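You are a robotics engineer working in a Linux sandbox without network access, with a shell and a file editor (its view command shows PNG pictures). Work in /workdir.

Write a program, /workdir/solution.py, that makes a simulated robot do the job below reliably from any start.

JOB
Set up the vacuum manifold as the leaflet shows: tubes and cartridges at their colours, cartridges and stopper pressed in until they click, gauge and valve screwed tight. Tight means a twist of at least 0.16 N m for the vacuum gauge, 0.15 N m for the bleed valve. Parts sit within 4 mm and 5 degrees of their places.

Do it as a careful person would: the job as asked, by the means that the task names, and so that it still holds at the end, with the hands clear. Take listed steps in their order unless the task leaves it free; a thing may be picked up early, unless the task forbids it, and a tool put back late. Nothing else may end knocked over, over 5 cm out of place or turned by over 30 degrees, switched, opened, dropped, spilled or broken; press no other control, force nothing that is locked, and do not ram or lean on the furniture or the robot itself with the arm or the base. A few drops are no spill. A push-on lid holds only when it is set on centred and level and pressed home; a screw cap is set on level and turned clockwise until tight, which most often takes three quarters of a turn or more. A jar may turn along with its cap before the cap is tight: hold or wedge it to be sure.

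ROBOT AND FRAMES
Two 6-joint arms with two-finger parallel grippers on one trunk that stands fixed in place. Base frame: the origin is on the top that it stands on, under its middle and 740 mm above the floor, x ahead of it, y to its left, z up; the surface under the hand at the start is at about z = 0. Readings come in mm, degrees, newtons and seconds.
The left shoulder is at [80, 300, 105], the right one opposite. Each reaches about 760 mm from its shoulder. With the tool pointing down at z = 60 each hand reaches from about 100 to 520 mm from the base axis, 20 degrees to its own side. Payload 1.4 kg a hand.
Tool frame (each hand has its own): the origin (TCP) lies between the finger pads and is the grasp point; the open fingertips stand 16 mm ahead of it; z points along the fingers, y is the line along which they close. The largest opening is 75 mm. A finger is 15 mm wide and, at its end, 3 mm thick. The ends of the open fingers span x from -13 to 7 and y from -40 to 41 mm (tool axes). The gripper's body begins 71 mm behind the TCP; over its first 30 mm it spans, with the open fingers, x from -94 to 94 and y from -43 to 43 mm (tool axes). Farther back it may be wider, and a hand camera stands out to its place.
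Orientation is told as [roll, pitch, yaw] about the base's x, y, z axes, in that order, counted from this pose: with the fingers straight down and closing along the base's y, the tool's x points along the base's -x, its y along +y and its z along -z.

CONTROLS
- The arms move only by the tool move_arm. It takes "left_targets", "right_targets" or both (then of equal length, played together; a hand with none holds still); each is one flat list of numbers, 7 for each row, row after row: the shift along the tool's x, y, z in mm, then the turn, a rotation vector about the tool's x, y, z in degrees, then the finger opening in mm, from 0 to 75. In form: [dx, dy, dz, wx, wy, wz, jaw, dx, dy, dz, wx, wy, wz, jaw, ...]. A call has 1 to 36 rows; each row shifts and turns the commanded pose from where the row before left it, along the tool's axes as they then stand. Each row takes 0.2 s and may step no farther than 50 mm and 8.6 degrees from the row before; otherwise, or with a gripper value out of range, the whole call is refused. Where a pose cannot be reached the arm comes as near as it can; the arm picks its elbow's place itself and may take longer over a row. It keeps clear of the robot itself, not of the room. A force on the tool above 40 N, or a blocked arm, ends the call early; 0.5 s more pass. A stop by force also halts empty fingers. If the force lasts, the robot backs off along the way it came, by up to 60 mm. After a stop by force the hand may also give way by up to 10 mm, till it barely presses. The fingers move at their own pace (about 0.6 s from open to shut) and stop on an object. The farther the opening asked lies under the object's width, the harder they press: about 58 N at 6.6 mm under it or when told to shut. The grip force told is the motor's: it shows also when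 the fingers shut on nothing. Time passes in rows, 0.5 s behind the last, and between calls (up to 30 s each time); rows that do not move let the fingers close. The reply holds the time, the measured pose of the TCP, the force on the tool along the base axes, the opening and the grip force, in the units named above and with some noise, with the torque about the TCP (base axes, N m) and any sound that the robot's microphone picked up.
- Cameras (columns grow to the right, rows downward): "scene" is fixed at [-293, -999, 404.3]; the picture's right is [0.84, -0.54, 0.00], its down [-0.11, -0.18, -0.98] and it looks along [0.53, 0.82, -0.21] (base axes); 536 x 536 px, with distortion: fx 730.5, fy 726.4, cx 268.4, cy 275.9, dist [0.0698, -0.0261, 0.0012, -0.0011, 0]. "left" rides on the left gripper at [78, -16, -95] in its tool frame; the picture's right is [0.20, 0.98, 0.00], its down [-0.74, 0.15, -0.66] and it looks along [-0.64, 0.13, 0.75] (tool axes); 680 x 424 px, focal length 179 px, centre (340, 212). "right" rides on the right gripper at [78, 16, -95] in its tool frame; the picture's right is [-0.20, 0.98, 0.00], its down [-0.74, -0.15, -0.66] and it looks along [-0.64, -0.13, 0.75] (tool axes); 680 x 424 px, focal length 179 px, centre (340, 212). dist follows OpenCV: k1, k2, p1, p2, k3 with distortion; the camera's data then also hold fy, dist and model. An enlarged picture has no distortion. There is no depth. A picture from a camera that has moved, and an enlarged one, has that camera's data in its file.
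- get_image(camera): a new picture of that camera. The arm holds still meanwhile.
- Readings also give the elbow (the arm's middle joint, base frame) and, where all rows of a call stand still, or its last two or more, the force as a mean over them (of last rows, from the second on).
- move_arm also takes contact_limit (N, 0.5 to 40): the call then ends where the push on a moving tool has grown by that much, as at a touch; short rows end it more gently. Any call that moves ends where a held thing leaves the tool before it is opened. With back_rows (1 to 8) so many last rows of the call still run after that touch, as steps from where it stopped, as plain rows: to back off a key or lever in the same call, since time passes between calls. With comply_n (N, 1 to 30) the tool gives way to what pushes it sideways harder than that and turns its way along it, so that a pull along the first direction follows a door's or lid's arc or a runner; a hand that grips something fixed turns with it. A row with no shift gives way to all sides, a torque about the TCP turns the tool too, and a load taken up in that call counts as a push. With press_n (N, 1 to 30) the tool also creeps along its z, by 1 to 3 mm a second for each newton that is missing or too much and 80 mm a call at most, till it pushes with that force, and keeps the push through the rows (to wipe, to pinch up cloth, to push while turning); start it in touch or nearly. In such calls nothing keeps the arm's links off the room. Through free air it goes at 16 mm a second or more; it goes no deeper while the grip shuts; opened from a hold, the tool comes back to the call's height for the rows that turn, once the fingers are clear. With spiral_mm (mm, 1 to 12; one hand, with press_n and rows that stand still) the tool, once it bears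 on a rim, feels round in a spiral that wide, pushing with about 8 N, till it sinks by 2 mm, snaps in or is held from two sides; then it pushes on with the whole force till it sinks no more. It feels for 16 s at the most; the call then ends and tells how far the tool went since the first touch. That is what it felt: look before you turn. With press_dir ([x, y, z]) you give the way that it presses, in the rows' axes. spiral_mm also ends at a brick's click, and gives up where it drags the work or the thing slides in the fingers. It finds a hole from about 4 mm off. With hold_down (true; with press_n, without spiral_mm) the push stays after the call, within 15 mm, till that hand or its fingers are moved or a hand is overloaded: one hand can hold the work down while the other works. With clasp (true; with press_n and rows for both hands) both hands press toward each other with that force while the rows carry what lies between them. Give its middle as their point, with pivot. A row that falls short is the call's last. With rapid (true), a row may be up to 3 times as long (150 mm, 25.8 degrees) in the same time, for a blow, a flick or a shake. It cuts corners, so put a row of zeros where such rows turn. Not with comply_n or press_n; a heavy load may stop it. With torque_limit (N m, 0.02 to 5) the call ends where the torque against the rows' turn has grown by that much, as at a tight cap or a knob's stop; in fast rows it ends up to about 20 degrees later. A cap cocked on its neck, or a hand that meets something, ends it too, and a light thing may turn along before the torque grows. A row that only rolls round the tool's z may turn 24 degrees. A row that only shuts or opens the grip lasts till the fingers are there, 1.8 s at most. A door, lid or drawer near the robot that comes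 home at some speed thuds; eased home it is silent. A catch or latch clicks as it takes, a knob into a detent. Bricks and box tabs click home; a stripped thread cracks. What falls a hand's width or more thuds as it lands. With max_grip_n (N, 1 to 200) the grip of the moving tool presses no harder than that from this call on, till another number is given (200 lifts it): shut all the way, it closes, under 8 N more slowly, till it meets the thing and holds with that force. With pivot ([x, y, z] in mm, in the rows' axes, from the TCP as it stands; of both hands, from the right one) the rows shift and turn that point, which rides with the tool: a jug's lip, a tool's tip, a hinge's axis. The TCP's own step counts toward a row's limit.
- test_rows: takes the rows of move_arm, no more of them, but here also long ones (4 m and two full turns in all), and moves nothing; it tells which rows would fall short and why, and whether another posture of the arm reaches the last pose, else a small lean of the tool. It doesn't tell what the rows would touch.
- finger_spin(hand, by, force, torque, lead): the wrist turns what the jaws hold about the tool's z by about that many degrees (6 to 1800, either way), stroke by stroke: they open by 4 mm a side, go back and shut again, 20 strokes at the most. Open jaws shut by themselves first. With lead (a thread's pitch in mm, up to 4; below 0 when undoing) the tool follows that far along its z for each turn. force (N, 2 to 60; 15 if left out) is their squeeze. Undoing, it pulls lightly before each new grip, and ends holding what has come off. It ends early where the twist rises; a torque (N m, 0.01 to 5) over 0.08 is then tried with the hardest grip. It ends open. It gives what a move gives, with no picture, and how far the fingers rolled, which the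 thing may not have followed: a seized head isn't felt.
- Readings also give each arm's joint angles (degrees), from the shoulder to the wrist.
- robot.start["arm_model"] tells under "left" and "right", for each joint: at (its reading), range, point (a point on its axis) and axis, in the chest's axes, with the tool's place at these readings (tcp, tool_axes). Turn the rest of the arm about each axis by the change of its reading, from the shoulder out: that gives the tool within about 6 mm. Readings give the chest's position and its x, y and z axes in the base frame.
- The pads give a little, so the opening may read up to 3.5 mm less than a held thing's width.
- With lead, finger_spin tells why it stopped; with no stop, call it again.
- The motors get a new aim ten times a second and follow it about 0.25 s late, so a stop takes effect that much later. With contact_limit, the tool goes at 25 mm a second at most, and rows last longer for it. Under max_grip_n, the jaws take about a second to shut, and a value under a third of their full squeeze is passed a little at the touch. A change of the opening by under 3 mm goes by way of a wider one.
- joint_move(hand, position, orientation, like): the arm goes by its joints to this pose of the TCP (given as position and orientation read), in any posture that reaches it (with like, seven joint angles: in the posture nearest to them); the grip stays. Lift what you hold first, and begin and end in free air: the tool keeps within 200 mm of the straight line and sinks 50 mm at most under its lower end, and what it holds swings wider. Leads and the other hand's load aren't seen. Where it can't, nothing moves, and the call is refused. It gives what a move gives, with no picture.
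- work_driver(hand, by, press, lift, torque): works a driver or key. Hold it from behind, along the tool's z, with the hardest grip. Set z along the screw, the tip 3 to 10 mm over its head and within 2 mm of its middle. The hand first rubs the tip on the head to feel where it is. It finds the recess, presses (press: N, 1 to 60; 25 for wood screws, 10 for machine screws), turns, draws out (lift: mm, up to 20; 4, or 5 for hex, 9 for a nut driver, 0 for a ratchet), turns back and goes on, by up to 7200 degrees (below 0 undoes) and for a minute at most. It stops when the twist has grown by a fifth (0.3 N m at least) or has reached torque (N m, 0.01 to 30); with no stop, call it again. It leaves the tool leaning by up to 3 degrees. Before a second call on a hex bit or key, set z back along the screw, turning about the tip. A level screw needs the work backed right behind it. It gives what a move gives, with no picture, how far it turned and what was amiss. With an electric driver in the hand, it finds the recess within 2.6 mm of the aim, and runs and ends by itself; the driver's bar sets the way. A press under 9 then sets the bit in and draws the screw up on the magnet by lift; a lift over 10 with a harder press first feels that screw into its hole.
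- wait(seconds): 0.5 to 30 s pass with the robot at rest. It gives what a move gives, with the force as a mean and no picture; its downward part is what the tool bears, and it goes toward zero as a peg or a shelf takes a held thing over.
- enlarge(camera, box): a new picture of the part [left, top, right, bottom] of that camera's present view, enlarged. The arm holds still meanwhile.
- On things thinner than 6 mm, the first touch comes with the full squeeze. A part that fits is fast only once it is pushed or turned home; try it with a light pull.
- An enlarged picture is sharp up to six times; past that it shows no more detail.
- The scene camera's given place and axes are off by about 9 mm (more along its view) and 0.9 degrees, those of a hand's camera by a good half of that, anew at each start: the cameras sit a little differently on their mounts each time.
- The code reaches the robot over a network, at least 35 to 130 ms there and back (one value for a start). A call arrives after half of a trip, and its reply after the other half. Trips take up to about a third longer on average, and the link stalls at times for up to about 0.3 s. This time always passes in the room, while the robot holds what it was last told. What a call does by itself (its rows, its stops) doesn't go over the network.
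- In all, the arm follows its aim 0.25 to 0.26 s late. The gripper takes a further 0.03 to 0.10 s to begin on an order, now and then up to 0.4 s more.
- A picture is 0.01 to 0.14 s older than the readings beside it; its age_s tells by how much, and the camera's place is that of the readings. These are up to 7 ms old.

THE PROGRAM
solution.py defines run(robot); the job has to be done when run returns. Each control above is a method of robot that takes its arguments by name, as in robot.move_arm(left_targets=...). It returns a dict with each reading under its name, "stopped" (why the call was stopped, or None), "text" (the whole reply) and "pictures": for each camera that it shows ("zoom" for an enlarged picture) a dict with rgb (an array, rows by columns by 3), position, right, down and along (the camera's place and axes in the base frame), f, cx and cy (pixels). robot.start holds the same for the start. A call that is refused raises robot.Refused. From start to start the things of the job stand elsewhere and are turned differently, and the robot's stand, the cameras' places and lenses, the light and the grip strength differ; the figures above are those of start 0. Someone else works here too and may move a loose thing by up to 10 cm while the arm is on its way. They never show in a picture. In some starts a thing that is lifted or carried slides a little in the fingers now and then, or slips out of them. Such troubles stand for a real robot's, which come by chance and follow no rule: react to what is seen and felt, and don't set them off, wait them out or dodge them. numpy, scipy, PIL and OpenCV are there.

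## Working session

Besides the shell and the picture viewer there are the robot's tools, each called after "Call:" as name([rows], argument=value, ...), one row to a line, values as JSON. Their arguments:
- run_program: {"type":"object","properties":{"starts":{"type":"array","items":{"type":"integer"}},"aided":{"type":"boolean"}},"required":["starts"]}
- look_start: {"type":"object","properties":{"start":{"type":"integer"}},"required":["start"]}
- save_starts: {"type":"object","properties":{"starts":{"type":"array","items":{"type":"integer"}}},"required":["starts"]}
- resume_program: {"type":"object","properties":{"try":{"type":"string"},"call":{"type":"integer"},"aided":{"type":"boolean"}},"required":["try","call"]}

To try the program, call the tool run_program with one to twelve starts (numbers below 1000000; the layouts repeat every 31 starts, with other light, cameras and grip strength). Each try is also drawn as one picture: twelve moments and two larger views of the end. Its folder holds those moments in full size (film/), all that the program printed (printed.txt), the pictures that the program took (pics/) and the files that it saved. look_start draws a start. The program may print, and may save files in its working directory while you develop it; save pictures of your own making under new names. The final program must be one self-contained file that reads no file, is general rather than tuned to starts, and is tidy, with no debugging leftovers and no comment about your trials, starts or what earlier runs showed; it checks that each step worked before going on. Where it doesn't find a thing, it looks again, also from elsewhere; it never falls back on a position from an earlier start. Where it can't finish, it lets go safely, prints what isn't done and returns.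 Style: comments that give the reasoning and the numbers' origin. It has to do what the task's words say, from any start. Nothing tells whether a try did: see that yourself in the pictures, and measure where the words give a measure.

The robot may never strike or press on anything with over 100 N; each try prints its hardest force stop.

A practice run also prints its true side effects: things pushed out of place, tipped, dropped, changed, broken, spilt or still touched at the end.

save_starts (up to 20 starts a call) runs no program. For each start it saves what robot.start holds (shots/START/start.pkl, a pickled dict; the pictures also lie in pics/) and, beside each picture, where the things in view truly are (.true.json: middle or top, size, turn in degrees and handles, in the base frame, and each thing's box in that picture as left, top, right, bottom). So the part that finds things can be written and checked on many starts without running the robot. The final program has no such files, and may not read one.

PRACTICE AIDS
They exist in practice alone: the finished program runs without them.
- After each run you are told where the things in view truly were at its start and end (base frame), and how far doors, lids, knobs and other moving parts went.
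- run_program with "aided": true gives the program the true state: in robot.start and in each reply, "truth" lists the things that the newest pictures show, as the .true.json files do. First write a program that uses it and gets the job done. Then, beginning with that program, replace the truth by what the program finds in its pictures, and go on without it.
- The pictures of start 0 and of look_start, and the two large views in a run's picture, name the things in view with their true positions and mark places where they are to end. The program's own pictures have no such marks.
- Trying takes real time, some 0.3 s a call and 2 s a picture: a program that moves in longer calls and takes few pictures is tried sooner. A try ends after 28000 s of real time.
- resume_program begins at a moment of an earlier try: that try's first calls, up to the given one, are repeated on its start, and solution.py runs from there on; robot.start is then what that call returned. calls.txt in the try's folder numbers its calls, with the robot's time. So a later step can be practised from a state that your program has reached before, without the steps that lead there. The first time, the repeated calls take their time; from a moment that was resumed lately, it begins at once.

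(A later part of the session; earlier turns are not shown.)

```bash
cd /workdir; cat src/f_arm.py
```

```text
# ---------------------------------------------------------------------------------------------
# An arm: its readings, its pictures and its moves

PARK = vec(-10, -30, 95, 70, 90, 0)  # drawn in and high, over the robot's own foot
JOINT_REACH = vec(6, 6, 6, 4.5, 3.5, 2.5)  # about how many mm the hand moves for a degree of each joint
STIFFNESS = vec(80, 80, 80, 10, 10, 10)  # of the joints, N m per radian
ROOMY = 20.0  # clearance on the way: the arm trails its command and cuts corners by about 10 mm
OVERHEAD = 112.0  # a loose thing may be where it was not seen; the tallest, a tube in its stand, has 104 mm


class Trouble(Exception):
    """A step did not go as it should."""


class Lost(Trouble):
    """A thing is not where it should be."""

    def __init__(self, thing, why, dropped=False):
        super().__init__(f"the {thing.name} {why}")
        self.thing, self.dropped = thing, dropped


class Arm:
    def __init__(self, robot, name, room, calibration):
        self.robot, self.name, self.room, self.calibration = robot, name, room, calibration
        self.side, self.other = (1 if name == "left" else -1), None
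        self.clicked = False  # whether a click has been heard since this was last cleared
        self.take(robot.start)
        self.command, self.bias, self.jaw = self.read, EYE, min(75.0, self.width)
        self.certainty = np.zeros((6, 6))  # how well the commanded pose is known; a stop leaves it unknown
        self.aside = PARK  # where it waits while the other arm works
        self.held = self.choice = None  # the thing in the hand, and the grip that was chosen for it
        self.grip, self.grips = None, []  # its pose in the tool frame, and the single measures of that
        self.closed = 0.0  # the opening at which the fingers met it
        self.mount = self.eye = nominal_camera(self.side)  # the camera's pose in the tool frame: as told, as measured
        self.random = np.random.default_rng(0)
        # The gripper's grey body fills the bottom of each picture and tells the camera's colour cast.
        grey = robot.start["pictures"][name]["rgb"][340:415, 305:375].reshape(-1, 3).mean(0) + 1
        self.gains = grey.mean() / grey

    def take(self, reply):
        angles = Rotation.from_euler("xyz", reply[self.name + "_orientation"], degrees=True)
        self.read = frame(angles.as_matrix(), reply[self.name + "_position"]) @ TOOL_DOWN
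        self.q = np.delete(reply[self.name + "_joint angles"], 2)
        self.width, self.squeeze = reply[self.name + "_width"], reply[self.name + "_grasp_force"]
        self.clicked |= any("snap" in line or "click" in line for line in reply["text"].splitlines() if "heard" in line)
        self.force, self.torque = (np.array(reply[self.name + k]) for k in ("_contact_force", "_ft_torque"))

    @property
    def tip(self):
        """From the tool frame that the readings go by to that of the real fingers."""
        return self.mount @ exp6(self.calibration.terms[self.side][MOUNT]) @ inv(self.eye)

    @property
    def tool(self):
        """Where the fingers truly are."""
        return correction(self.side, self.calibration.terms[self.side], self.q) @ self.read @ self.tip

    @property
    def posture(self):
        """The joint angles that truly go with that pose."""
        q = inverse(self.side, self.tool)
        return self.q if np.isnan(q).any() else q

    def as_read(self, poses):
        """What the readings will be when the fingers are at these poses."""
        read = wanted = poses @ inv(self.tip)
        for _ in range(2):
            q = inverse(self.side, read)
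            q = np.where(np.isnan(q), vec(0, 70, 16, 40, 90, 0), q)
            read = inv(correction(self.side, self.calibration.terms[self.side], q)) @ wanted
        return read

    # Pictures

    def develop(self, picture):
        shot = Shot(picture, self.gains)
        shot.side, shot.q = self.side, self.q
        shot.read[:3, 3] = put(self.read, self.mount[:3, 3])  # the place that comes with it is a little off
        shot.screens = [hull(put(inv(self.eye), piece)) for piece in hand_pieces(self.width)]
        shot.cam = self.calibration.camera(self.side, shot.q, shot.read)
        self.log(shot, picture)  #dbg
        return shot

    def robot_mask(self, shot):
        """Where the robot itself shows in a picture."""
        bulk = TRUNK + arm_bulk(self.side, self.q, 0)[:2] + arm_bulk(-self.side, self.other.q, 0)[:6]
        pieces = [put(self.tool, piece) for piece in hand_pieces(self.width + 4)]
        pieces.append(put(self.tool, corners((-96, -50, -110), (14, 50, -50))))
        return silhouette(shot, pieces + [put(place, corners(-half, half)) for place, half, _ in bulk],
                          int(shot.f / 25))

    def picture(self, box=None):
        if box is None:
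            return self.develop(self.robot.get_image(camera=self.name)["pictures"][self.name])
        return self.develop(self.robot.enlarge(camera=self.name, box=[int(v) for v in box])["pictures"]["zoom"])

    def pixels(self, points):
        """Where points fall in the plain picture, and which are in front of the camera."""
        local = put(inv(self.tool @ self.eye), points)
        return (340, 212) + 179.3 * local[:, :2] / np.maximum(local[:, 2:], 1), local[:, 2] > 20

    def zoom(self, points, slack=8.0):
        """The largest picture, up to 4 px a mm, that holds the points with some mm of slack around them."""
        points = np.asarray(points, float)
        least = max(1 / 6, 179.3 / 4 / max(60, np.median(put(inv(self.tool @ self.eye), points)[:, 2])))
        uv, ahead = self.pixels((points[:, None] + slack * np.vstack([np.eye(3), -np.eye(3)])).reshape(-1, 3))
        uv = np.clip(uv[ahead] if ahead.any() else uv, 0, (680, 424))
        full = vec(680, 424)
        size = np.floor(full * np.clip((np.ptp(uv, axis=0) / full).max(), least, 1))
        corner = np.clip(np.rint((uv.min(0) + uv.max(0) - size) / 2), 0, full - size)
        return self.picture([*corner, *(corner + size)])

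    def find_fingers(self):
        """Measures where the camera sits relative to the open fingers. Returns whether it worked."""
        shot, model = self.picture((204, 127, 476, 297)), finger_model(self.side)
        shot.cam, shot.screens = EYE, []
        tries = sorted((shifted(model, shot, slide(0, 0, z), 55) for z in range(-18, 19, 3)), key=lambda t: -t[0])
        fit = max((refine(model, [shot], pose, EYE, sigmas(6, 6, 7, 0.2, 0.2, 0.3)) for _, pose in tries[:3]),
                  key=lambda f: f.good)
        say(self.name, "fingers", round(fit.good, 2), fit.pose[:3, 3].round(1))  #dbg
        if fit.good > 0.75:
            self.eye = nominal_camera(self.side) @ inv(fit.pose)
        return fit.good > 0.75

    # Clearance and paths

    def clearance(self, poses, opening, load=None, ignore=(), q=None, alone=False):
        """Least clearance of the arm at each tool pose, with load: points that it carries.

        Alone, it reckons with the other arm standing aside.
        """
        q = np.nan_to_num(inverse(self.side, poses)) if q is None else q
        frames = links(self.side, q)
        points, radii = hand_balls(self.side, opening)
        if load is not None:
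            points, radii = np.vstack([points, load]), np.r_[radii, np.zeros(len(load))]
        hand = put(poses, points)
        own = bulk_distance((hand @ frames[1][:, :3, :3] + inv(frames[1])[:, None, :3, 3]).reshape(-1, 3),
                            np.tile(radii, len(q)), [(slide(0, 0, 140), vec(34, 34, 140), 34.0)])
        arm = np.stack([put(frames[k], centre) for k, centre, _ in ARM_BALLS], 1)
        radii = np.r_[radii, [r for _, _, r in ARM_BALLS]]
        other = self.other.aside if alone else self.other.posture
        extra = TRUNK + FEET + arm_bulk(-self.side, other, self.other.width)
        gaps = self.room.distance(np.concatenate([hand, arm], 1).reshape(-1, 3), np.tile(radii, len(q)),
                                  (self.held, *ignore), extra).reshape(len(q), -1)
        gaps[:, -len(ARM_BALLS)] += 2 * ROOMY  # the upper arm starts at its own column
        return np.minimum(gaps.min(1), own.reshape(len(q), -1).min(1) + 5)

    def lowest(self, poses, opening, load=None):
        """Height of the lowest point of the hand and its load."""
        points, radii = hand_balls(self.side, opening)
        low = (put(poses, points)[..., 2] - radii).min(-1)
        return low if load is None else np.minimum(low, put(poses, load)[..., 2].min(-1))

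    @property
    def load(self):
        return None if self.held is None else put(self.grip, shell(self.held.model))

    def route(self, goal):
        """Joint angles of a clear way to the goal, by a search among raised and random postures."""
        start, load = self.posture, self.load

        def length(a, b):
            return norm((a - b) * JOINT_REACH, axis=-1)

        def room_at(q):
            poses = forward(self.side, q)
            gaps = np.minimum(self.clearance(poses, self.width, load, q=q), ROOMY + 3 * margin(q))
            if self.held is not None and self.held.kind in ("rack", "lid"):  # carried about level
                gaps[(poses @ self.grip)[:, 2, 2] < 0.85] = -1
            return np.c_[gaps, self.lowest(poses, self.width, load)]

        ends = room_at(np.array([start, goal]))
        ends -= np.c_[(1.5, 1.5), 1.5 + 0.12 * ends[:, 1]]

        def free(q, roomy):
            """Near the ends of the way there may be as little room as at the ends themselves."""
            growth = vec(0.12, 0.25) * (roomy / ROOMY) ** 1.5
            near = [end + np.outer(length(q, at), growth) for end, at in zip(ends, (start, goal))]
            return (room_at(q) >= np.minimum(np.minimum(*near), (roomy, OVERHEAD * roomy / ROOMY))).all(1)

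        def clear(a, b, roomy):
            return free(np.linspace(a, b, 3 + int(length(a, b) / 14)), roomy).all()

        if clear(start, goal, ROOMY):
            return np.array([start, goal])
        for roomy, count in ((ROOMY, 60), (ROOMY, 200), (0.65 * ROOMY, 300), (0.4 * ROOMY, 400)):
            nodes = self.postures(start, goal, count)
            nodes = np.vstack([start, goal, nodes[free(nodes, roomy)]])
            cost = length(nodes[:, None], nodes) + 40
            heap, reached, checks = [(0.0, 0.0, 0, 0)], {}, 0
            while heap and 1 not in reached and checks < 5 * count:
                _, spent, node, parent = heapq.heappop(heap)
                checks += node not in reached
                if node not in reached and (node == 0 or clear(nodes[parent], nodes[node], roomy)):
                    reached[node] = parent
                    for k in {1, *np.argsort(cost[node])[:25]} - set(reached):
                        heapq.heappush(heap, (spent + cost[node, k] + 1.6 * cost[k, 1] * (k != 1),
                                              spent + cost[node, k], k, node))
            if 1 in reached:
                path = [1]
                while path[-1]:
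                    path.append(reached[path[-1]])
                return nodes[path[::-1]]
        raise Trouble(f"the {self.name} arm has no clear way")

    def postures(self, start, goal, count):
        """Postures on the way between two, with the hand raised, drawn in and tilted by random amounts."""
        r = self.random.uniform(size=(6, 3 * count))
        share = np.clip(r[0] * 2 - 0.5, 0, 1)[:, None]
        poses = forward(self.side, start + share * (goal - start))
        out = unit((poses[:, :3, 3] - arm_base(self.side)) * (1, 1, 0))
        poses[:, :3, 3] += r[1, :, None] * (260 * r[2, :, None] * Z - 170 * (r[3, :, None] - 0.25) * out)
        tilt = np.cross(out, Z) * np.radians(55 * r[1] * (r[4] - 0.3))[:, None]
        poses[:, :3, :3] = Rotation.from_rotvec(tilt).as_matrix() @ poses[:, :3, :3]
        q = inverse(self.side, poses)
        # Some more lie around the parking posture, and some close around the ends.
        noise, parked, close = self.random.normal(size=q.shape), r[5] < 0.15, r[5] > 0.75
        q[parked] = (PARK + noise * (35, 15, 15, 15, 25, 40))[parked]
        q[close] = (np.where(share < 0.5, start, goal) + noise * (15 + 70 * r[1, :, None]) / JOINT_REACH)[close]
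        return q[margin(q) > 4][:count]

    # Moves

    def send(self, commands, **options):
        """Plays commanded poses as rows. Returns the reply of the last call."""
        q = inverse(self.side, np.array(commands))
        inside = np.clip(q, JOINT_LOW, JOINT_HIGH)  # the joints' errors can take a command past a limit
        commands = np.where((abs(inside - q) > 0).any(1)[:, None, None], forward(self.side, inside), commands)
        commands = np.concatenate([[self.command], commands])
        gaps, twists = distance(commands[:-1], commands[1:])
        commands = np.concatenate([between(a, b, 1 + int(max(gap / 48, twist / 8.3)))  # a row's limits
                                   for a, b, gap, twist in zip(commands, commands[1:], gaps, twists)])
        steps = log6(inv(np.concatenate([[self.command], commands[:-1]])) @ commands)
        rows = np.c_[steps[:, :3], np.degrees(steps[:, 3:]), np.full(len(steps), self.jaw)]
        for first in range(0, len(rows), 36):
            reply = self.robot.move_arm(**{self.name + "_targets": rows[first:first + 36].ravel().tolist()}, **options)
            self.take(reply)
            self.other.take(reply)
            self.command = commands[:first + 36][-1]
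            self.note(reply, options)  #dbg
            if "out of reach" in reply["text"]:
                reply = {**reply, "stopped": reply["stopped"] or "out of reach"}
            if reply["stopped"]:
                self.command, self.bias, self.certainty = self.read, EYE, np.zeros((6, 6))
                break
        thing = self.held
        if thing is not None:
            thing.pose = self.tool @ self.grip
            if "left the tool" in (reply["stopped"] or "") or self.width < self.closed / 2 or self.squeeze < 4:
                self.held = None
                raise Lost(thing, "slipped out of the fingers", dropped=True)
        return reply

    def follow(self, poses, speed, still=0, **options):
        """Runs along closely spaced true poses at up to speed mm a row, easing in and out."""
        commands = np.concatenate([[self.command], self.as_read(poses) @ self.bias])
        gap, twist = distance(commands[:-1], commands[1:])
        course = np.r_[0, np.cumsum(np.maximum(gap / speed, twist / min(7.0, speed / 3)) + 1e-9)]
        marks = [0.0]
        while marks[-1] < course[-1]:
            ease = 0.35 + 0.6 * min(marks[-1], course[-1] - marks[-1]) if speed > 10 else 1
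            marks.append(marks[-1] + min(1, ease))
        at = np.interp(vec(*marks[1:]) * course[-1] / marks[-1], course, np.arange(len(course)))
        i = np.minimum(at.astype(int), len(commands) - 2)
        rows = commands[i] @ exp6(log6(inv(commands[i]) @ commands[i + 1]) * (at - i)[:, None])
        return self.send(list(rows) + [rows[-1]] * still, **options)

    def line(self, goal, speed=12.0, **options):
        """Straight to a true pose. It is mostly the way back, on which what made up for the lag would add to it."""
        start, self.bias = self.tool, EYE
        return self.follow(between(start, goal, 1 + int(distance(start, goal)[0] / 25)), speed, **options)

    def travel(self, goal):
        """To a true pose or to joint angles, around everything."""
        q = goal if goal.ndim == 1 else inverse(self.side, goal)
        if margin(q) < 0:
            raise Trouble(f"the {self.name} arm cannot reach there")
        for _ in range(3):
            path = self.route(q)
            self.bias = EYE
            dense = np.vstack([np.linspace(a, b, 2 + int(abs(a - b).max() / 2))[1:] for a, b in zip(path, path[1:])])
            reply = self.follow(forward(self.side, dense), 40.0, still=2)
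            if not reply["stopped"]:
                self.locate_command()
                if distance(self.tool, forward(self.side, q))[0] < 22:
                    if self.held is not None and self.held.kind in LANDMARKS:  # the arm sags under these
                        self.make_up(forward(self.side, q), 0.6)
                    return
        raise Trouble(f"the {self.name} arm was stopped on its way: {reply['stopped']}")

    def stand_aside(self):
        if abs(self.posture - self.aside).max() > 5:
            self.travel(self.aside)

    def locate_command(self):
        """The rows are relative to a pose that is never told; each rest in free air shows it to 4 mm and 0.7 degrees."""
        if self.held is None or self.held.kind not in LANDMARKS or not self.certainty.any():
            lag = sigmas(4, 4, 4, 0.7, 0.7, 0.7)
            rows, gaps = adjoint(inv(self.command)) / lag[:, None], log6(inv(self.command) @ self.read) / lag
            say("   command off", gaps[:3] * 4) if norm(gaps[:3]) > 2.5 else None  #dbg
            self.certainty = 0.9 * self.certainty + rows.T @ rows
            self.command = exp6(np.linalg.solve(self.certainty, rows.T @ gaps)) @ self.command

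    def make_up(self, pose, share=0.8):
        """Lets the next moves make up for a share of the tool's lag behind that pose."""
        self.bias = exp6(share * log6(inv(self.tool) @ pose)) @ self.bias

    def step(self, pose):
        """A short move to a true pose. Returns by how much the held thing's tip, or the tool, misses its place."""
        aim = self.as_read(pose) @ self.bias
        gap, twist = distance(self.command, aim)
        reply = self.send(between(self.command, aim, 1 + int(max(gap / 6, twist / 3))))
        if reply["stopped"]:
            raise Trouble(f"the {self.name} arm was stopped: {reply['stopped']}")
        tip = np.zeros(3) if self.held is None else self.grip[:3, 3]
        say("      step", put(self.tool, tip) - put(pose, tip))  #dbg
        return put(self.tool, tip) - put(pose, tip)

    def creep(self, poses):
        """Steps through true poses in free air. Returns the last miss.

        Friction makes the tool lag by up to a centimetre, but steadily while it goes one way: each step
        makes up for the lag that the steps before have shown.
        """
        for k, pose in enumerate(poses):
            miss = self.step(pose)
            if norm(miss) > (16, 11, 7)[min(k, 2)]:
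                raise Trouble(f"something holds the {self.name} hand back")
            self.make_up(pose)
        return miss

    def jaws(self, opening, **options):
        self.jaw = float(np.clip(opening, 0, 75))
        return self.send([self.command] * 2, **options)

    def retreat(self):
        """Draws the empty hand out of close quarters: along the fingers or upward, whichever has more room."""
        tool = self.tool
        ways = np.array([between(tool, slide(0, 0, up) @ tool @ slide(0, 0, -back), 5)
                         for up, back in ((0, 40), (20, 20), (40, 0), (0, 20))])
        gaps = self.clearance(ways.reshape(-1, 4, 4), self.width).reshape(4, 5)
        worth = np.where(margin(inverse(self.side, ways)).min(1) > 0, np.minimum(gaps, 12).sum(1) + (9, 0, 0, 0), -999)
        if self.clearance(tool[None], self.width)[0] < ROOMY and worth.max() > -999:
            self.line(ways[worth.argmax(), -1])

    def spin(self, pose):
        """By how much the hand is turned about the axis of a thing that it holds at that pose."""
        return heading((inv(pose) @ self.tool @ self.grip)[:3, 0])

    def swing(self, pose, angle, height, still=0, **options):
        """Brings the fingers to the opening last set, then turns the hand about that axis to the angle."""
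        now = self.spin(pose)
        spins = np.r_[np.linspace(now, angle, 2 + int(abs(angle - now) / 7))[1:], [angle] * still]
        rows = self.as_read(slide(0, 0, height) @ pose @ turn(Z, spins) @ inv(self.grip)) @ self.bias
        return self.send([self.command, *rows], **options)

    def braced(self, poses, force):
        """Commands with which the soft joints hold the tool at true poses while the held thing pushes down."""
        reads = self.as_read(poses) @ self.bias
        q, tip = inverse(self.side, reads), put(reads, self.grip[:3, 3])
        torques = np.stack([(np.cross(tip - f[..., :3, 3], -force * Z / 1000) * (f[..., :3, :3] @ axis)).sum(-1)
                            for f, axis in zip(links(self.side, q), joint_axes(self.side))], -1)
        return forward(self.side, q + np.degrees(torques / STIFFNESS))

    def push(self, pose, force):
        """Pushes the held thing down with about that force. Returns by how much its tip misses its place."""
        aim = self.braced(pose, force)
        gap, twist = distance(self.command, aim)
        self.send(between(self.command, aim, 1 + int(max(gap / 3, twist / 1.5))))
        say("      push", force, (self.tool @ self.grip - pose @ self.grip)[:3, 3], self.force, self.clicked)  #dbg
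        return (self.tool @ self.grip - pose @ self.grip)[:3, 3]
```

```bash
cd /workdir; cat src/h_plan.py
```

```text
# ---------------------------------------------------------------------------------------------
# Choosing grips, and places to set a thing down where no single grip serves both ends

STANDOFF = 40.0  # the fingers come and go along their own axis from so far
LIFT = 14.0  # a thing is lifted so far clear of where it rested
ANY_SPIN = np.arange(0, 360, 10)


class Grip:
    """A way to hold a thing: its pose in the tool frame.

    The fingers close on the point at; slant is the angle between them and the thing's downward
    axis, positive with its tip on the camera's side. The point lies ahead of the TCP by ahead or,
    for a thing that lies on the table, so that the fingertips pass its axis by bite.
    """

    def __init__(self, at, width, slant, cost, spin=0, ahead=None, bite=None, gap=4.5):
        if bite is not None:
            sine, cosine = abs(math.sin(math.radians(slant))), abs(math.cos(math.radians(slant)))
            ahead = (16 * sine + 6 * cosine - bite) / sine
        self.point, self.lying = vec(1, 0, ahead), bite is not None
        self.pose = slide(self.point) @ turn(Y, slant + 180) @ turn(Z, spin) @ slide(-vec(*at))
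        self.width, self.opening, self.slant, self.cost = width, min(75.0, width + 2 * gap), slant, cost
        self.tool, self.way = inv(self.pose), Z  # the tool as the thing has it, and along what the fingers come and go

    def at(self, pose):
        """The same grip with the thing at a measured pose."""
        grip = copy.copy(self)
        grip.pose = pose
        return grip


class Grab(Grip):
    """A makeshift hold on a thing in a tight spot, only good for taking it to an open place.

    The fingers straddle it at any angle; as they close, they turn it into line with the pads.
    """

    def __init__(self, rest, tool, centre, opening, way, endwise):
        super().__init__((0, 0, 0), 0, 0, 0, ahead=12)
        self.opening, self.way, self.tool = opening, way, inv(rest) @ tool
        axis = rest[:3, 2]
        swing = EYE if endwise else turn(Z, wrap(2 * (heading(tool[:3, 1]) + 90 - heading(axis))) / 2, centre)
        self.pose = inv(tool) @ slide(0, 0, -1) @ swing @ rest


def grips_for(kind):
    """Steep grips cost least, since with them the camera looks down on the work."""
    def standing(z, width, slants, ahead=6, cost=0.0, spin=0):
        return [Grip((0, 0, z), width, a, cost + abs(a) / 40, spin, ahead) for a in slants]

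    def lying(z, width, height):
        return [Grip((0, 0, z), width, a, 1.0, bite=min(height - 1.8, 10))
                for a in (62, 68, 75, 83, 92, 103, 115, 127, 138, -42, -50, -60, -70, -80, -92, -105, -117)]

    steep = np.arange(-30, 53, 7.5)
    if kind == "rack":
        return [Grip((0, 14, 90), 17.3, a, abs(a) / 40, spin, ahead=4, gap=8)
                for a in (-15, 0, 10, 20, 30, 40, 50) for spin in range(0, 360, 15)]
    if kind == "lid":  # across its fin or, less firmly, by the fin's ends
        return [Grip((0, 15, 31 + 2 * (a > 53)), 50.6 if spin % 180 else 13, a, abs(a) / 40 + (spin % 180 > 0), spin,
                     ahead=11 if a > 53 else 6, gap=9) for a in (*steep, 56, 58, 60) for spin in (0, 90, 180, 270)]
    if kind == "tube":
        return standing(90, 15.8, steep, 8) + lying(84, 15.8, 8)
    if kind == "cartridge":  # by its flange, or by the barrel with the fingers clear of the flange
        return standing(75, 20.8, steep, 8) + lying(38, 15.5, 8.5)
    if kind == "stopcock":  # by the ends of its cross barrel
        return standing(33, 22, steep, 8) + lying(30, 22, 6.5)
    if kind == "stopper":
        return standing(32, 14.8, steep, 8) + lying(30, 14.8, 7.4)
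    if kind == "valve":
        return standing(34, 25.8, steep) + lying(33.5, 25.8, 12.9)
    return standing(42, 42, steep) + lying(42, 42, 21) + standing(42, 42, range(128, 233, 13), 9, -3)


GRIPS = {kind: grips_for(kind) for kind in ("rack", "lid", "tube", "cartridge", "stopcock", "stopper", "valve", "gauge")}
# To turn a standing stopcock: by the ends of its cross barrel, or across its body.
TWIST_GRIPS = [Grip((0, 0, z), width, a, abs(a) / 40, spin + half, ahead=8) for z, width, spin in ((33, 22, 0), (38, 13, 90))
               for half in (0, 180) for a in (-15, 0, 10, 20, 30, 40, 50)]


class Place:
    """Where a thing rests or could rest: in a seat, so deep. It may as well be spun about its axis by any of spins."""

    def __init__(self, pose, seat=None, depth=0.0, spins=(0,), cost=0.0, final=False):
        self.pose, self.seat, self.depth, self.spins = pose, seat, depth, np.array(spins)
        self.cost, self.final = cost, final

    def poses(self):
        return self.pose @ turn(Z, self.spins)


def resting(thing, pose, seat=None, depth=0.0, cost=0.0):
    """The place with the spins that make no difference to a grip. A stopcock rolls into line between the pads."""
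    spins = {"rack": (0,), "lid": (0,), "stopcock": (0, 180)}.get(thing.kind, ANY_SPIN)
    if abs(pose[2, 2]) < 0.9:  # counted from straight above
        pose = pose @ turn(Z, heading(pose[2, :2]))
        spins = np.add.outer((0, 180), (0, -8, 8, -16, 16, -25, 25)).ravel() if abs(pose[2, 2]) < 0.3 else ANY_SPIN
    return Place(pose, seat, depth, spins, cost)


def stages(tools, depth, ways=Z):
    """The poses that the hand goes through at a place: at it, drawn back, lifted."""
    return np.stack([tools, tools @ slide(-STANDOFF * ways), slide(0, 0, depth + LIFT) @ tools,
                     tools @ slide(-STANDOFF / 2 * ways), slide(0, 0, (depth + LIFT) / 2) @ tools])


def rate(arm, thing, place, grips, careful=True):
    """Cost of each grip at a place, with each spin; infinite where the arm cannot take it."""
    tools = place.poses() @ inv(np.array([g.pose for g in grips]))[:, None]
    ways = np.broadcast_to(np.array([g.way for g in grips])[:, None], tools.shape[:2] + (3,))
    costs = np.full(tools.shape[:2], np.inf)
    allowed = (tools[..., 2, 2] < 0.1) & np.array([[place.seat is None or not isinstance(g, Grab)] for g in grips])
    if allowed.any():
        spare = margin(inverse(arm.side, stages(tools[allowed], place.depth, ways[allowed])[:3 if careful else 1])).min(0)
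        costs[allowed] = np.where(spare > 3, np.maximum(16 - spare, 0) / 8, np.inf) + 4 * tools[allowed][:, 2, 1] ** 2
    for opening in {g.opening for g in grips} if careful else ():
        some = np.isfinite(costs) & (vec(*[g.opening for g in grips]) == opening)[:, None]
        costs[some] += np.where(arm.lowest(tools[some], opening) > 0.3, 0, np.inf)
        some &= np.isfinite(costs)
        if some.any():
            gaps = arm.clearance(stages(tools[some], place.depth, ways[some]).reshape(-1, 4, 4), opening,
                                 ignore=(thing,), alone=True).reshape(5, -1).min(0)
            costs[some] += np.where(gaps > 1.2, np.maximum(8 - gaps, 0) ** 2 / 12, np.inf)
    # Held at a flat angle over a hole, a thing would have the camera below the hole's rim.
    slants = abs(vec(*[g.slant for g in grips]))
    extra = vec(*[g.cost / 2 for g in grips]) + np.clip(slants - 62, 0, 33) ** 2 / 80 * (place.seat is not None)
    if place.final and thing.kind in ("cartridge", "gauge", "valve"):  # the wrist gives way to a push from the side
        extra += np.clip(slants - 38, 0, 30) / 4 + 5 * (vec(*[g.lying for g in grips]) > 0)
    if place.final and thing.kind in THREADS:  # long strokes save time
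        extra += 24 / np.maximum(np.isfinite(costs).sum(1), 1) - 2
    return costs + place.cost + extra[:, None]


def grabs(arm, thing, count=4000):
    """The best of so many random ways to get a slim thing between the fingers: [(cost, grab)]."""
    rest, length, skin = resting(thing, thing.pose).pose, thing.model.length, shell(thing.model, 3)
    r = arm.random.uniform(-1, 1, (7, count))
    tools = turn(Z, 180 * r[0]) @ turn(X, 35 * r[1]) @ turn(Y, 62 * r[2]) @ TOOL_DOWN
    stations = length / 2 + (length / 2 - 3) * r[3]
    centres = put(rest, np.outer(stations, Z))
    tools[:, :3, 3] = centres - tools[:, :3, :3] @ (1, 0, 12)
    keep = margin(inverse(arm.side, tools)) > 0
    r, tools, stations, centres = r[:, keep], tools[keep], stations[keep], centres[keep]
    across = tools[:, :3, 1]
    down = unit(across * across[:, 2:] - Z)  # in the plane of the pads
    zs, backs, _ = np.array(FINGER[::-1], float).T

    def bites():
        """How far the fingertips reach down past the thing's axis."""
        return ((put(tools, [(7, 0, 16), (-5, 0, 16)]) - centres[:, None]) * down[:, None]).sum(-1).max(1)

    tools = slide(down * (6.5 + 3.5 * r[4] - bites())[:, None]) @ tools
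    for _ in range(2):  # as wide as what lies between the pads, as deep as the table allows
        x, y, z = np.moveaxis(put(inv(tools) @ rest, skin), -1, 0)
        inside = (z < 18) & (x < 9) & (x > np.interp(z, zs, backs) - 2)
        lo, hi = np.where(inside, y, 99).min(1), np.where(inside, y, -99).max(1)
        gaps = 3.5 + 1.5 * r[5]
        openings = np.clip(4 * np.ceil((hi - lo + 2 * gaps) / 4), 4, 76)
        tools = tools @ slide(np.outer((lo + hi) / 2, Y))
        for opening in np.unique(openings):
            some = openings == opening
            rise = np.maximum(0.6 - arm.lowest(tools[some], opening), 0)
            tools[some] = slide(down[some] * (rise / down[some, 2])[:, None]) @ tools[some]
    # A thing slides into line if both pads meet its sides; it can also be taken by its two ends.
    skew = np.degrees(np.arcsin(np.minimum(abs(across @ rest[:3, 2]), 0.999)))
    short = (7 + 6 * np.sin(np.radians(skew))) / np.cos(np.radians(skew)) - np.minimum(stations, length - stations)
    sidewise, endwise = (skew / 35) ** 2 + np.maximum(short, 0) / 3, 2 + ((90 - skew) / 10) ** 2
    costs = np.minimum(sidewise, endwise) + np.maximum(4.5 - bites(), 0) ** 2 / 2 + 4 * across[:, 2] ** 2 + (5 - gaps) / 2
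    # Fingers that point along the thing could not lay it down.
    costs += np.maximum(np.degrees(np.arcsin(abs(tools[:, :3, 2] @ rest[:3, 2]) * 0.999)) - 40, 0) ** 2 / 60
    ways = unit(Z + np.clip(1 + 3 * r[6], 0, 3)[:, None] ** 2 * (down[:, None] @ tools[:, :3, :3])[:, 0])
    poses = stages(tools, 0, ways)
    spare = margin(inverse(arm.side, poses[:3])).min(0)
    costs += np.where((spare > 1.5) & (bites() > 2) & (hi > lo) & (openings < 76), np.maximum(12 - spare, 0) / 6, np.inf)
    for stage in (poses[:1], poses[1:]):
        for opening in np.unique(openings[costs < 12]):
            some = (openings == opening) & (costs < 12)
            gaps = arm.clearance(stage[:, some].reshape(-1, 4, 4), opening, ignore=(thing,), alone=True)
            gaps = gaps.reshape(len(stage), -1).min(0)
            costs[some] += np.where(gaps > -1, np.maximum(7 - gaps, 0) ** 2 / 16, np.inf)
    return [(costs[k], Grab(rest, tools[k], centres[k], openings[k], ways[k], endwise[k] < sidewise[k]))
            for k in np.argsort(costs)[:6] if costs[k] < 20]


def arcs(arm, thing, pose, grips):
    """For each grip on a standing thing: its cost, and the least and the greatest angle to which it can turn it."""
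    costs = rate(arm, thing, Place(pose, thing.seat, -LIFT, np.arange(-180, 181, 5)), grips)
    back, forth = (5 * np.cumprod(np.isfinite(half), 1).sum(1) - 5 for half in (costs[:, 36::-1], costs[:, 36:]))
    return list(zip(costs[:, 36], -back, forth))


def stopovers(thing, room, holes, random):
    """Free holes, and places on the bare table with room around them."""
    places = [resting(thing, pose, seat, depth) for seat, pose, depth in holes if room.vacant(pose, thing)]
    rests = [EYE] if thing.kind in LANDMARKS else [slide(-thing.model.length / 2, 0, 0) @ thing.model.rests[0]]
    spots = np.c_[random.uniform((150, -450), (520, 850), (2500, 2)), np.zeros(2500)]
    spots[:800] = (thing.pose[:3, 3] + random.normal(size=(800, 3)) * 40) * (1, 1, 0)
    spots = spots[norm(np.maximum(abs(spots) - (60, 100, 0), 0), axis=1) > 110]  # close to the trunk the arms are cramped
    poses = slide(spots) @ turn(Z, random.uniform(0, 360, len(spots))) @ rests[0]
    points = shell(thing.model)
    points = points[put(rests[0], points)[:, 2] < 25][::2]
    world = (put(poses, points) * (1, 1, 0) + 9 * Z).reshape(-1, 3)
    gaps = room.distance(world, np.zeros(len(world)), (thing,), TRUNK + FEET, table=False).reshape(len(poses), -1).min(1)
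    roomy = np.flatnonzero(gaps > (9 if thing.kind in LANDMARKS else 22))
    # A round part may roll once it is laid down, so a hole is better for it.
    return places + [resting(thing, poses[k], cost=1.5 + max(0, 20 - gaps[k]) / 10 + 3 * (thing.kind == "tube"))
                     for k in random.permutation(roomy)[:200]]


def plan(arms, thing, goals, find_stopovers, tries=0):
    """The cheapest chain of carries to one of the goals, with so many tries to find a grab as a first one.

    Returns (cost, arm, grip, tool pose, next place).
    """
    places = [resting(thing, thing.pose, thing.seat, thing.depth)] + goals
    makeshifts = [sorted((g for _ in range(tries) for g in grabs(arm, thing)), key=lambda g: g[0])[:8] for arm in arms]
    options = [(arm, grip) for arm, found in zip(arms, makeshifts) for grip in GRIPS[thing.kind] + [g for _, g in found]]

    def rated(place, careful):
        return np.concatenate([rate(arm, thing, place, [g for a, g in options if a is arm], careful) for arm in arms])

    tables = [rated(place, True) for place in places]
    for k, (arm, grip) in enumerate(options):
        if isinstance(grip, Grab):
            tables[0][k] = 3 + next(cost for found in makeshifts for cost, grab in found if grab is grip)
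        # What went wrong is better not done the same way again.
        tables[0][k] += 2.5 * sum(arm.side == side and grip.width == tried.width and abs(grip.slant - tried.slant) < 12
                                  for side, tried in thing.tried)
    costs, checked = np.array([t.min(1) for t in tables]), set(range(len(places)))
    ends = slice(1, len(places))
    if (costs[0] + costs[ends]).min() > 6.5 and np.isfinite(costs[0]).any():
        places += find_stopovers()
        costs = np.array([*costs, *(rated(place, False).min(1) for place in places[len(costs):])])
    while True:
        # Backward from the goals: what the rest costs with each grip in hand, then from each place.
        rest, nexts = np.full(len(places), np.inf), []
        rest[ends] = 0
        for _ in range(3):
            onward = (costs + rest[:, None]).min(0)
            grip = (costs + onward).argmin(1)
            nexts.insert(0, (grip, (costs + rest[:, None]).argmin(0)[grip]))
            total = (costs + onward).min(1)
            rest = total + 3.0  # each further carry is a further chance to fail
            rest[ends] = 0
        if not np.isfinite(total[0]):
            return np.inf, None, None, None, None
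        chain = [0]
        for _, place in nexts:
            if not 0 < chain[-1] < ends.stop:
                chain.append(place[chain[-1]])
        if set(chain) <= checked:
            break
        for k in set(chain) - checked:
            costs[k] = rated(places[k], True).min(1)
            checked.add(k)
    first = nexts[0][0][0]
    arm, grip = options[first]
    tool = places[0].poses()[tables[0][first].argmin()] @ grip.tool
    say("plan", thing.name, round(total[0], 1), "hops", len(chain) - 1, arm.name, "slant", grip.slant, "w", grip.width, grip.opening, "first", round(costs[0][first], 1))  #dbg
    DEV["cost"] = total[0], costs[0][first], len(chain) - 1  #dbg
    return total[0], arm, grip, tool, places[chain[1]]
```

```bash
cd /workdir; for s in 4 6 7 10 11 14 15 16 18; do echo "== $s"; grep -E "plan gauge|closed .* of 42|arc|slipped|left the tool" runs/028_start$s/say.txt | head -5 | cut -c1-200; done; grep -n "def gauge_model" -A28 src/c_parts.py; diff <(grep -n "def screw" -A36 /tmp/w/src_027/j_job.py | cut -d- -f2-) <(grep -n "def screw" -A36 src/j_job.py | cut -d- -f2-); diff <(grep "standing(42" /tmp/w/src_027/h_plan.py) <(grep "standing(42" src/h_plan.py)
```

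```text
== 4
[376] plan gauge 0.6 hops 1 left slant 30.0 w 42 51.0 first 0.4
[386]    closed 40.8 of 42 grip 55.2
[399]    arc 90 -30
[400]    [545s l ] F [ 4.1 -3.3  2.7] T [0.02, -0.03, 0.05] e [21.3 13.2  9.8] [ 4.4 -6.1 -4.5] w 0.0 stopped in row 14 (left hand): the held thing left the tool; the commanded pose is now the measure
[400] TROUBLE the gauge slipped out of the fingers
== 6
[368] plan gauge 0.6 hops 1 left slant 30.0 w 42 51.0 first 0.4
[378]    closed 40.7 of 42 grip 57.6
[391]    arc 100 -20
[392]    [506s l ] F [ 3.4 -1.9  1.5] T [-0.01, -0.09, 0.06] e [30.2  1.4 12.2] [  1.8  -7.9 -23.2] w 0.0 stopped in row 14 (left hand): the held thing left the tool; the commanded pose is now the mea
[392] TROUBLE the gauge slipped out of the fingers
== 7
[516] plan gauge 0.8 hops 1 right slant 30.0 w 42 51.0 first 0.4
[525]    closed 40.3 of 42 grip 49.9
[538]    arc 90 -20
[539]    [815s r ] F [-1.3 -0.2 -0.1] T [0.08, -0.01, 0.04] e [ 0.1 25.1 13.6] [ 7.5 -0.7  1.7] w 0.0 head pan, tilt: [-13.1, 52.4] | stopped in row 14 (right hand): the held thing left the tool; the 
[539] TROUBLE the gauge slipped out of the fingers
== 10
[418]    arc 110 -10
[448] plan gauge 0.6 hops 1 left slant 30.0 w 42 51.0 first 0.4
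[458]    closed 40.5 of 42 grip 52.5
[471]    arc 100 -20
== 11
[423]    arc 100 -20
[453] plan gauge 19.8 hops 3 left slant 0 w 0 28.0 first 8.9
[466] plan gauge 19.1 hops 3 left slant 0 w 0 44.0 first 8.1
[473] plan gauge 19.7 hops 3 left slant 0 w 0 28.0 first 8.8
[489] plan gauge 16.7 hops 3 left slant 0 w 0 40.0 first 5.7
== 14
[401]    arc 90 -30
[431] plan gauge 15.6 hops 3 right slant 75 w 42 51.0 first 4.5
[431] plan gauge 14.4 hops 3 left slant 0 w 0 52.0 first 3.8
[448] plan gauge 4.6 hops 2 left slant -42 w 42 51.0 first 0.5
[456]    closed 40.5 of 42 grip 60.2
== 15
[464] plan gauge 0.8 hops 1 left slant 30.0 w 42 51.0 first 0.4
[473]    closed 40.6 of 42 grip 52.9
[606]    arc 80 -40
[636] plan gauge 2.9 hops 1 left slant 45.0 w 42 51.0 first 0.6
[645]    closed 40.3 of 42 grip 53.4
== 16
[397] plan gauge 0.8 hops 1 left slant 30.0 w 42 51.0 first 0.4
[406]    closed 40.6 of 42 grip 49.6
[430]    arc 90 -20
[431]    [527s l ] F [4.8 3.4 3.6] T [0.02, -0.03, 0.01] e [ 0.2 27.5 11.3] [ 7.2  0.2 -6.1] w 0.0 stopped in row 14 (left hand): the held thing left the tool; the commanded pose is now the measured o
[431] TROUBLE the gauge slipped out of the fingers
== 18
[350] plan gauge 0.6 hops 1 left slant 22.5 w 42 51.0 first 0.3
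[359]    closed 40.3 of 42 grip 59.5
[372]    arc 60 -50
[435]    arc 90 -30
157:def gauge_model():
158-    m = Model(1.0)
159-    m.cone(0, 1, 3.8, 4.8, rims=(1, 0))
160-    m.cone(1, 10, 4.8, rims=(0, 0))
161-    m.cone(10, 29.9, 7.7, rims=(0, 0))
162-    m.cone(29.9, 32, 18.9, 21)
163-    m.cone(32, 51.7, 21, rims=(0, 0))
164-    m.ring(EYE, 51.7, 18.95)  # the white dial
165-    return slim(m, 52, [(21, 90, 0), (52.5, 180, 0), (3.8, 62.4, 0)], ("black", 42, 1200), (0.0, 0.012))
166-
167-
168-def finger_model(side):
169-    """Outline of the fully open fingers, in the frame of the nominal camera."""
170-    m, back = Model(0.8), inv(nominal_camera(side))
171-    for s in (1, -1):
172-        inner = [(5, 0, 16.5), (-4, 0, 16.5)], [(-8.5, 0, 13), (-19.4, 0, 0), (-26.7, 0, -11), (-34.8, 0, -22)]
173-        outer = [(7, 2.5, 12), (6.8, 6.55, -10)], [(7.6, 8.3, -17), (8.1, 17.4, -40)]
174-        tip = [(6.3, 0.2, 15.5), (6.3, 2.2, 15.5)]
175-        for chain in (*inner, *outer, tip):
176-            m.gap = 0.25 if chain is tip else 0.8
177-            ends = put(back, [(x, s * (37.5 + y), z) for x, y, z in chain])
178-            for a, b in zip(ends, ends[1:]):
179-                m.line(a, b, 0.3)
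180-    return m
181-
182-
183-# A finger is a wedge: at each z it reaches from x = 7 back to the given x, with the given thickness.
184-FINGER = [(16, -5, 2.7), (-5, -24, 6), (-14, -32, 7.5), (-22, -42, 11), (-30, -62, 15), (-38, -96, 19), (-56, -96, 22)]
185-PALM = (-96, -43, -100), (8, 43, -55)
1c1
< 265:    def screw(self, arm, pose):
---
> 290:    def screw(self, arm, pose):
```

```bash
cd /workdir; cat src/y_dev.py src/z_dev.py; cat dev/off.py | head -80; sed -n 396,404p runs/028_start4/calls.txt | cut -c1-300
```

```text
import pickle, time, os, sys
np.set_printoptions(precision=1, suppress=True, linewidth=200)
DEV = {"n": 0, "calls": 0, "t0": time.process_time(), "shots": [], "verbose": False}


def say(*a):
    with open("say.txt", "a") as f:
        print(f"[{DEV['calls']}]", *a, file=f)


def _log(self, shot, picture):
    DEV["n"] += 1
    shot.number = DEV["n"]
    os.makedirs("log", exist_ok=True)
    meta = {k: v for k, v in picture.items() if k != "rgb"}
    pickle.dump(dict(meta=meta, side=shot.side, q=shot.q, cam=shot.cam, gains=shot.gains, screens=shot.screens, eye=self.eye, tool=self.tool,
                     width=self.width, other=self.other.q, truth=DEV.get("truth"), png=cv2.imencode(".png", picture["rgb"])[1]), open(f"log/{shot.number:04d}.pkl", "wb"))


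def _note(self, reply, options):
    DEV["last"] = reply
    with open("moves.pkl", "ab") as f:
        pickle.dump(dict(call=DEV["calls"], side=self.side, command=self.command, read=self.read, q=self.q, force=self.force, torque=self.torque,
                         options=options, stopped=reply["stopped"], held=self.held and self.held.kind, width=self.width), f)
    if reply["stopped"] or DEV["verbose"] or "reach" in reply["text"] or "heard" in reply["text"]:
        keep = [l for l in reply["text"].split("\n") if not l.startswith(("left_", "right_", "chest", "time", "left joints", "right joints"))]
        e = log6(frame(np.eye(3), -self.command[:3, 3]) @ self.read @ inv(frame(self.command[:3, :3], np.zeros(3))))
        say(f"   [{reply['time']:.0f}s {self.name[0]} {' '.join(k[:5] + str(v) for k, v in options.items() if k != 'press_dir')}] F", self.force, "T", self.torque.round(2).tolist(), "e", e[:3], np.degrees(e[3:]), "w", self.width, " | ".join(keep)[:300])


def _show(self, name, model, shot, fit):
    im = np.ascontiguousarray(shot.rgb[..., ::-1])
    points, uv, normals = outline(model, shot, fit.pose)
    if len(points):
        e, g = snap(shot.layer(model.layer), uv, normals, 2)
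        for p, a, b in zip(uv, e, g):
            cv2.circle(im, tuple((p * 16).round().astype(int).tolist()), 14, (0, 255, 0) if abs(a) < 1 and b > model.faint else (0, 0, 255), -1, cv2.LINE_AA, 4)
    text = f"{shot.number} {name} g{fit.good:.2f} n{fit.count} p{getattr(fit, 'paint', 0):.2f}"
    cv2.putText(im, text, (4, 20), 0, .7, (0, 255, 255), 2)
    os.makedirs("fit", exist_ok=True)
    cv2.imwrite(f"fit/{shot.number:04d}_{''.join(c for c in name if c.isalnum())}.jpg", im)
    say("  fit", text, fit.pose[:3, 3])


Arm.log, Arm.note, Finder.show = _log, _note, _show


WALL = {}


class Counted:
    def __init__(self, robot):
        self.robot, self.start, self.Refused = robot, robot.start, robot.Refused

    def __getattr__(self, name):
        def call(**kw):
            DEV["calls"] += 1
            t = time.time()
            try:
                reply = getattr(self.robot, name)(**kw)
                DEV["truth"] = reply.get("truth")
                return reply
            finally:
                w = WALL.setdefault(name, [0, 0.0, 0])
                w[0] += 1; w[1] += time.time() - t; w[2] += len(kw.get("left_targets", kw.get("right_targets", []))) // 7
        return call


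def dump(job, name, loud=True, light=False):
    robots = [a.robot for a in job.arms]
    keep = job.finder.overview
    clutter = job.room.clutter
    if light: job.finder.overview, job.room.clutter = [], None
    for a in job.arms:
        a.robot = None
    for s in job.finder.overview:
        s.cache.clear()
    import copyreg, io
    class P(pickle.Pickler):
        def reducer_override(self, o):
            if type(o).__name__ in CLASSES and not isinstance(o, type):
                return (str, (type(o).__name__,), None) if False else (_blank, (type(o).__name__,), o.__dict__)
            return NotImplemented
        def persistent_id(self, o):
            return "blank" if o is _blank else MODELS.get(id(o))
    with open(f"{name}.pkl", "wb") as f:
        P(f).dump((job, DEV["calls"], DEV["n"]))
    for a, r in zip(job.arms, robots):
        a.robot = r
    job.finder.overview, job.room.clutter = keep, clutter
    say('CHECKPOINT', name)
    if loud: print(f"CHECKPOINT {name} call {DEV['calls']} cpu {time.process_time() - DEV['t0']:.0f}", {k: (v[0], round(v[1]), v[2]) for k, v in WALL.items()} if name == "end" else "")


def _blank(name):
    return object.__new__(globals()[name])


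CLASSES = ("Job", "Arm", "Finder", "Room", "Thing", "Calibration", "Shot", "Fit", "Model", "Grip", "Grab", "Place")
MODELS = {**{id(m): f"L{k}" for k, m in LANDMARKS.items()}, **{id(m): f"P{k}" for k, (m, _) in PARTS.items()}}


def load(path):
    table = {"blank": _blank, **{f"L{k}": m for k, m in LANDMARKS.items()}, **{f"P{k}": m for k, (m, _) in PARTS.items()}}
    class U(pickle.Unpickler):
        def persistent_load(self, key):
            return table[key]
    out = U(open(path, "rb")).load()
    job = out[0]
    if job.room.clutter is None: job.room.fill_clutter()
    job.__dict__.setdefault("goes", collections.Counter()); job.__dict__.setdefault("presses", collections.Counter())
    for a in job.arms:
        for k, v in dict(certainty=np.zeros((6, 6)), clicked=False, choice=None, closed=0, squeeze=0, grips=[]).items(): a.__dict__.setdefault(k, v)
    for s in job.finder.overview:
        s.__dict__.setdefault("known", False); s.__dict__.setdefault("pale", 1.0)
    for t in job.room.things:
        t.__dict__.setdefault("fresh", False); t.__dict__.setdefault("tried", [])
    return out
import resource, traceback


def resume(robot, path):
    job, DEV["calls"], DEV["n"] = load(path)
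    for a in job.arms:
        a.robot = robot
    return job


def _skip(job, thing, trouble):
    if "no grip takes" in str(trouble) and len(thing.tried) > 1:
        print(DEV["calls"], "SKIP", trouble, thing.middle.round())
        dump(job, f"skip{DEV['calls']}", False)
        if thing.kind in ("rack", "lid"):
            raise Trouble("skip")
        thing.done = True
        return True


def _mark(job, thing):
    if thing.done and not any(not t.done for k in STEPS if thing.kind in k for t in job.room.things if t.kind in k):
        dump(job, thing.kind if thing.kind in ("rack", "tube", "lid", "cartridge") else "screws" if thing.kind in THREADS else "cocks", False)
    elif not any(a.held for a in job.arms):
        dump(job, f"c{DEV['calls']}", False, light=True)


def _cap(job):
    troubles = open("say.txt").read().count("TROUBLE")
    if DEV["calls"] > CAP[0] or troubles > CAP[1]:
        raise Trouble(f"dev cap: {DEV['calls']} calls, {troubles} troubles")


CAP = 1700, 8
DEV.update(skip=_skip, mark=_mark, cap=_cap)
exec(open("/workdir/dev/conf.py").read())


def run(robot):
    robot = Counted(robot)
    job = None
    try:
        if RESUME:
            job = resume(robot, RESUME)
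        else:
            job = Job(robot)
            job.prepare()
            dump(job, "found")
        if not SURVEY:
            job.assemble()
    except (Trouble, robot.Refused) as trouble:
        print("stopped:", trouble)
    except Exception:
        traceback.print_exc(file=sys.stdout)
    dump(job, "end")
    if not SURVEY:
        job.withdraw()
        print("not done:", job.undone(), "rss", resource.getrusage(0).ru_maxrss // 1000)
import sys; sys.path.insert(0,'/workdir/dev')
import sol
from sol import *
from mont import mont
import pickle,glob
def getshot(run,n,job=None):
    d=pickle.load(open(f'{run}/log/{n:04d}.pkl','rb'))
    p=dict(d['meta']); p['rgb']=cv2.imdecode(d['png'],1)
    s=Shot(p,d['gains']); s.side,s.q,s.cam,s.screens,s.number=d['side'],d['q'],d['cam'],list(d['screens']),n
    s.d=d
    if job is not None: s.cam=job.calibration.camera(s.side,s.q,s.read)
    return s
def hmap(job,path,extra=None):
    r=job.room
    im=cv2.applyColorMap(np.clip(r.heights*255/200,0,255).astype('u1'),cv2.COLORMAP_JET)
    im[(r.heights==0)&~r.floor]=(40,40,40); im[(r.heights==0)&r.floor]=(200,200,200)
    k=4
    im=cv2.resize(im,None,fx=k,fy=k,interpolation=cv2.INTER_NEAREST)
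    def px(p): return (int((p[1]-GRID[0,0,1])/CELL*k),int((p[0]-GRID[0,0,0])/CELL*k))
    for t in r.things:
        for pc in t.model.pieces:
            pts=np.array([px(p) for p in put(t.pose,pc)],'i'); cv2.polylines(im,[cv2.convexHull(pts)],True,(0,120,0),1)
    for p in extra or []: cv2.circle(im,px(p),4,(255,0,255),-1)
    im=np.ascontiguousarray(im[::-1,::-1]); cv2.imwrite(path,im)
def moves(run):
    out=[]
    with open(f'/workdir/runs/{run}/moves.pkl','rb') as f:
        while True:
            try: out.append(pickle.load(f))
            except EOFError: return out
def crop(shot,model,pose,size=(450,450),pad=25,color=True):
    pts,uv,nm=outline(model,shot,pose)
    c=(uv.min(0)+uv.max(0))/2; h=max(np.ptp(uv,axis=0)/np.array(size))*(1+pad/100)
    M=np.array([[1/h,0,size[0]/2-c[0]/h],[0,1/h,size[1]/2-c[1]/h]])
    im=cv2.warpAffine(np.ascontiguousarray(shot.rgb[...,::-1]),M,size,flags=cv2.INTER_CUBIC)
    e,g=snap(shot.layer(model.layer),uv,nm,2)
    for p,a,b in zip(uv@M[:,:2].T+M[:,2],e,g):
        cv2.circle(im,tuple((p*16).round().astype(int).tolist()),12,(0,255,0) if abs(a)<1 and b>model.faint else (0,0,255),-1,cv2.LINE_AA,4)
    cv2.putText(im,str(shot.number),(4,18),0,.6,(0,255,255),2)
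    return im
def sheet(ims,cols=3,path='/tmp/w/m.png'):
    while len(ims)%cols: ims.append(ims[0]*0)
    cv2.imwrite(path,np.vstack([np.hstack(ims[i:i+cols]) for i in range(0,len(ims),cols)]))
396 539.4 s move_arm
397 540.2 s move_arm
398 541.0 s move_arm
399 541.9 s move_arm
400 545.4 s move_arm
401 547.0 s move_arm
402 550.7 s move_arm
403 550.8 s enlarge
404 555.5 s move_arm
```

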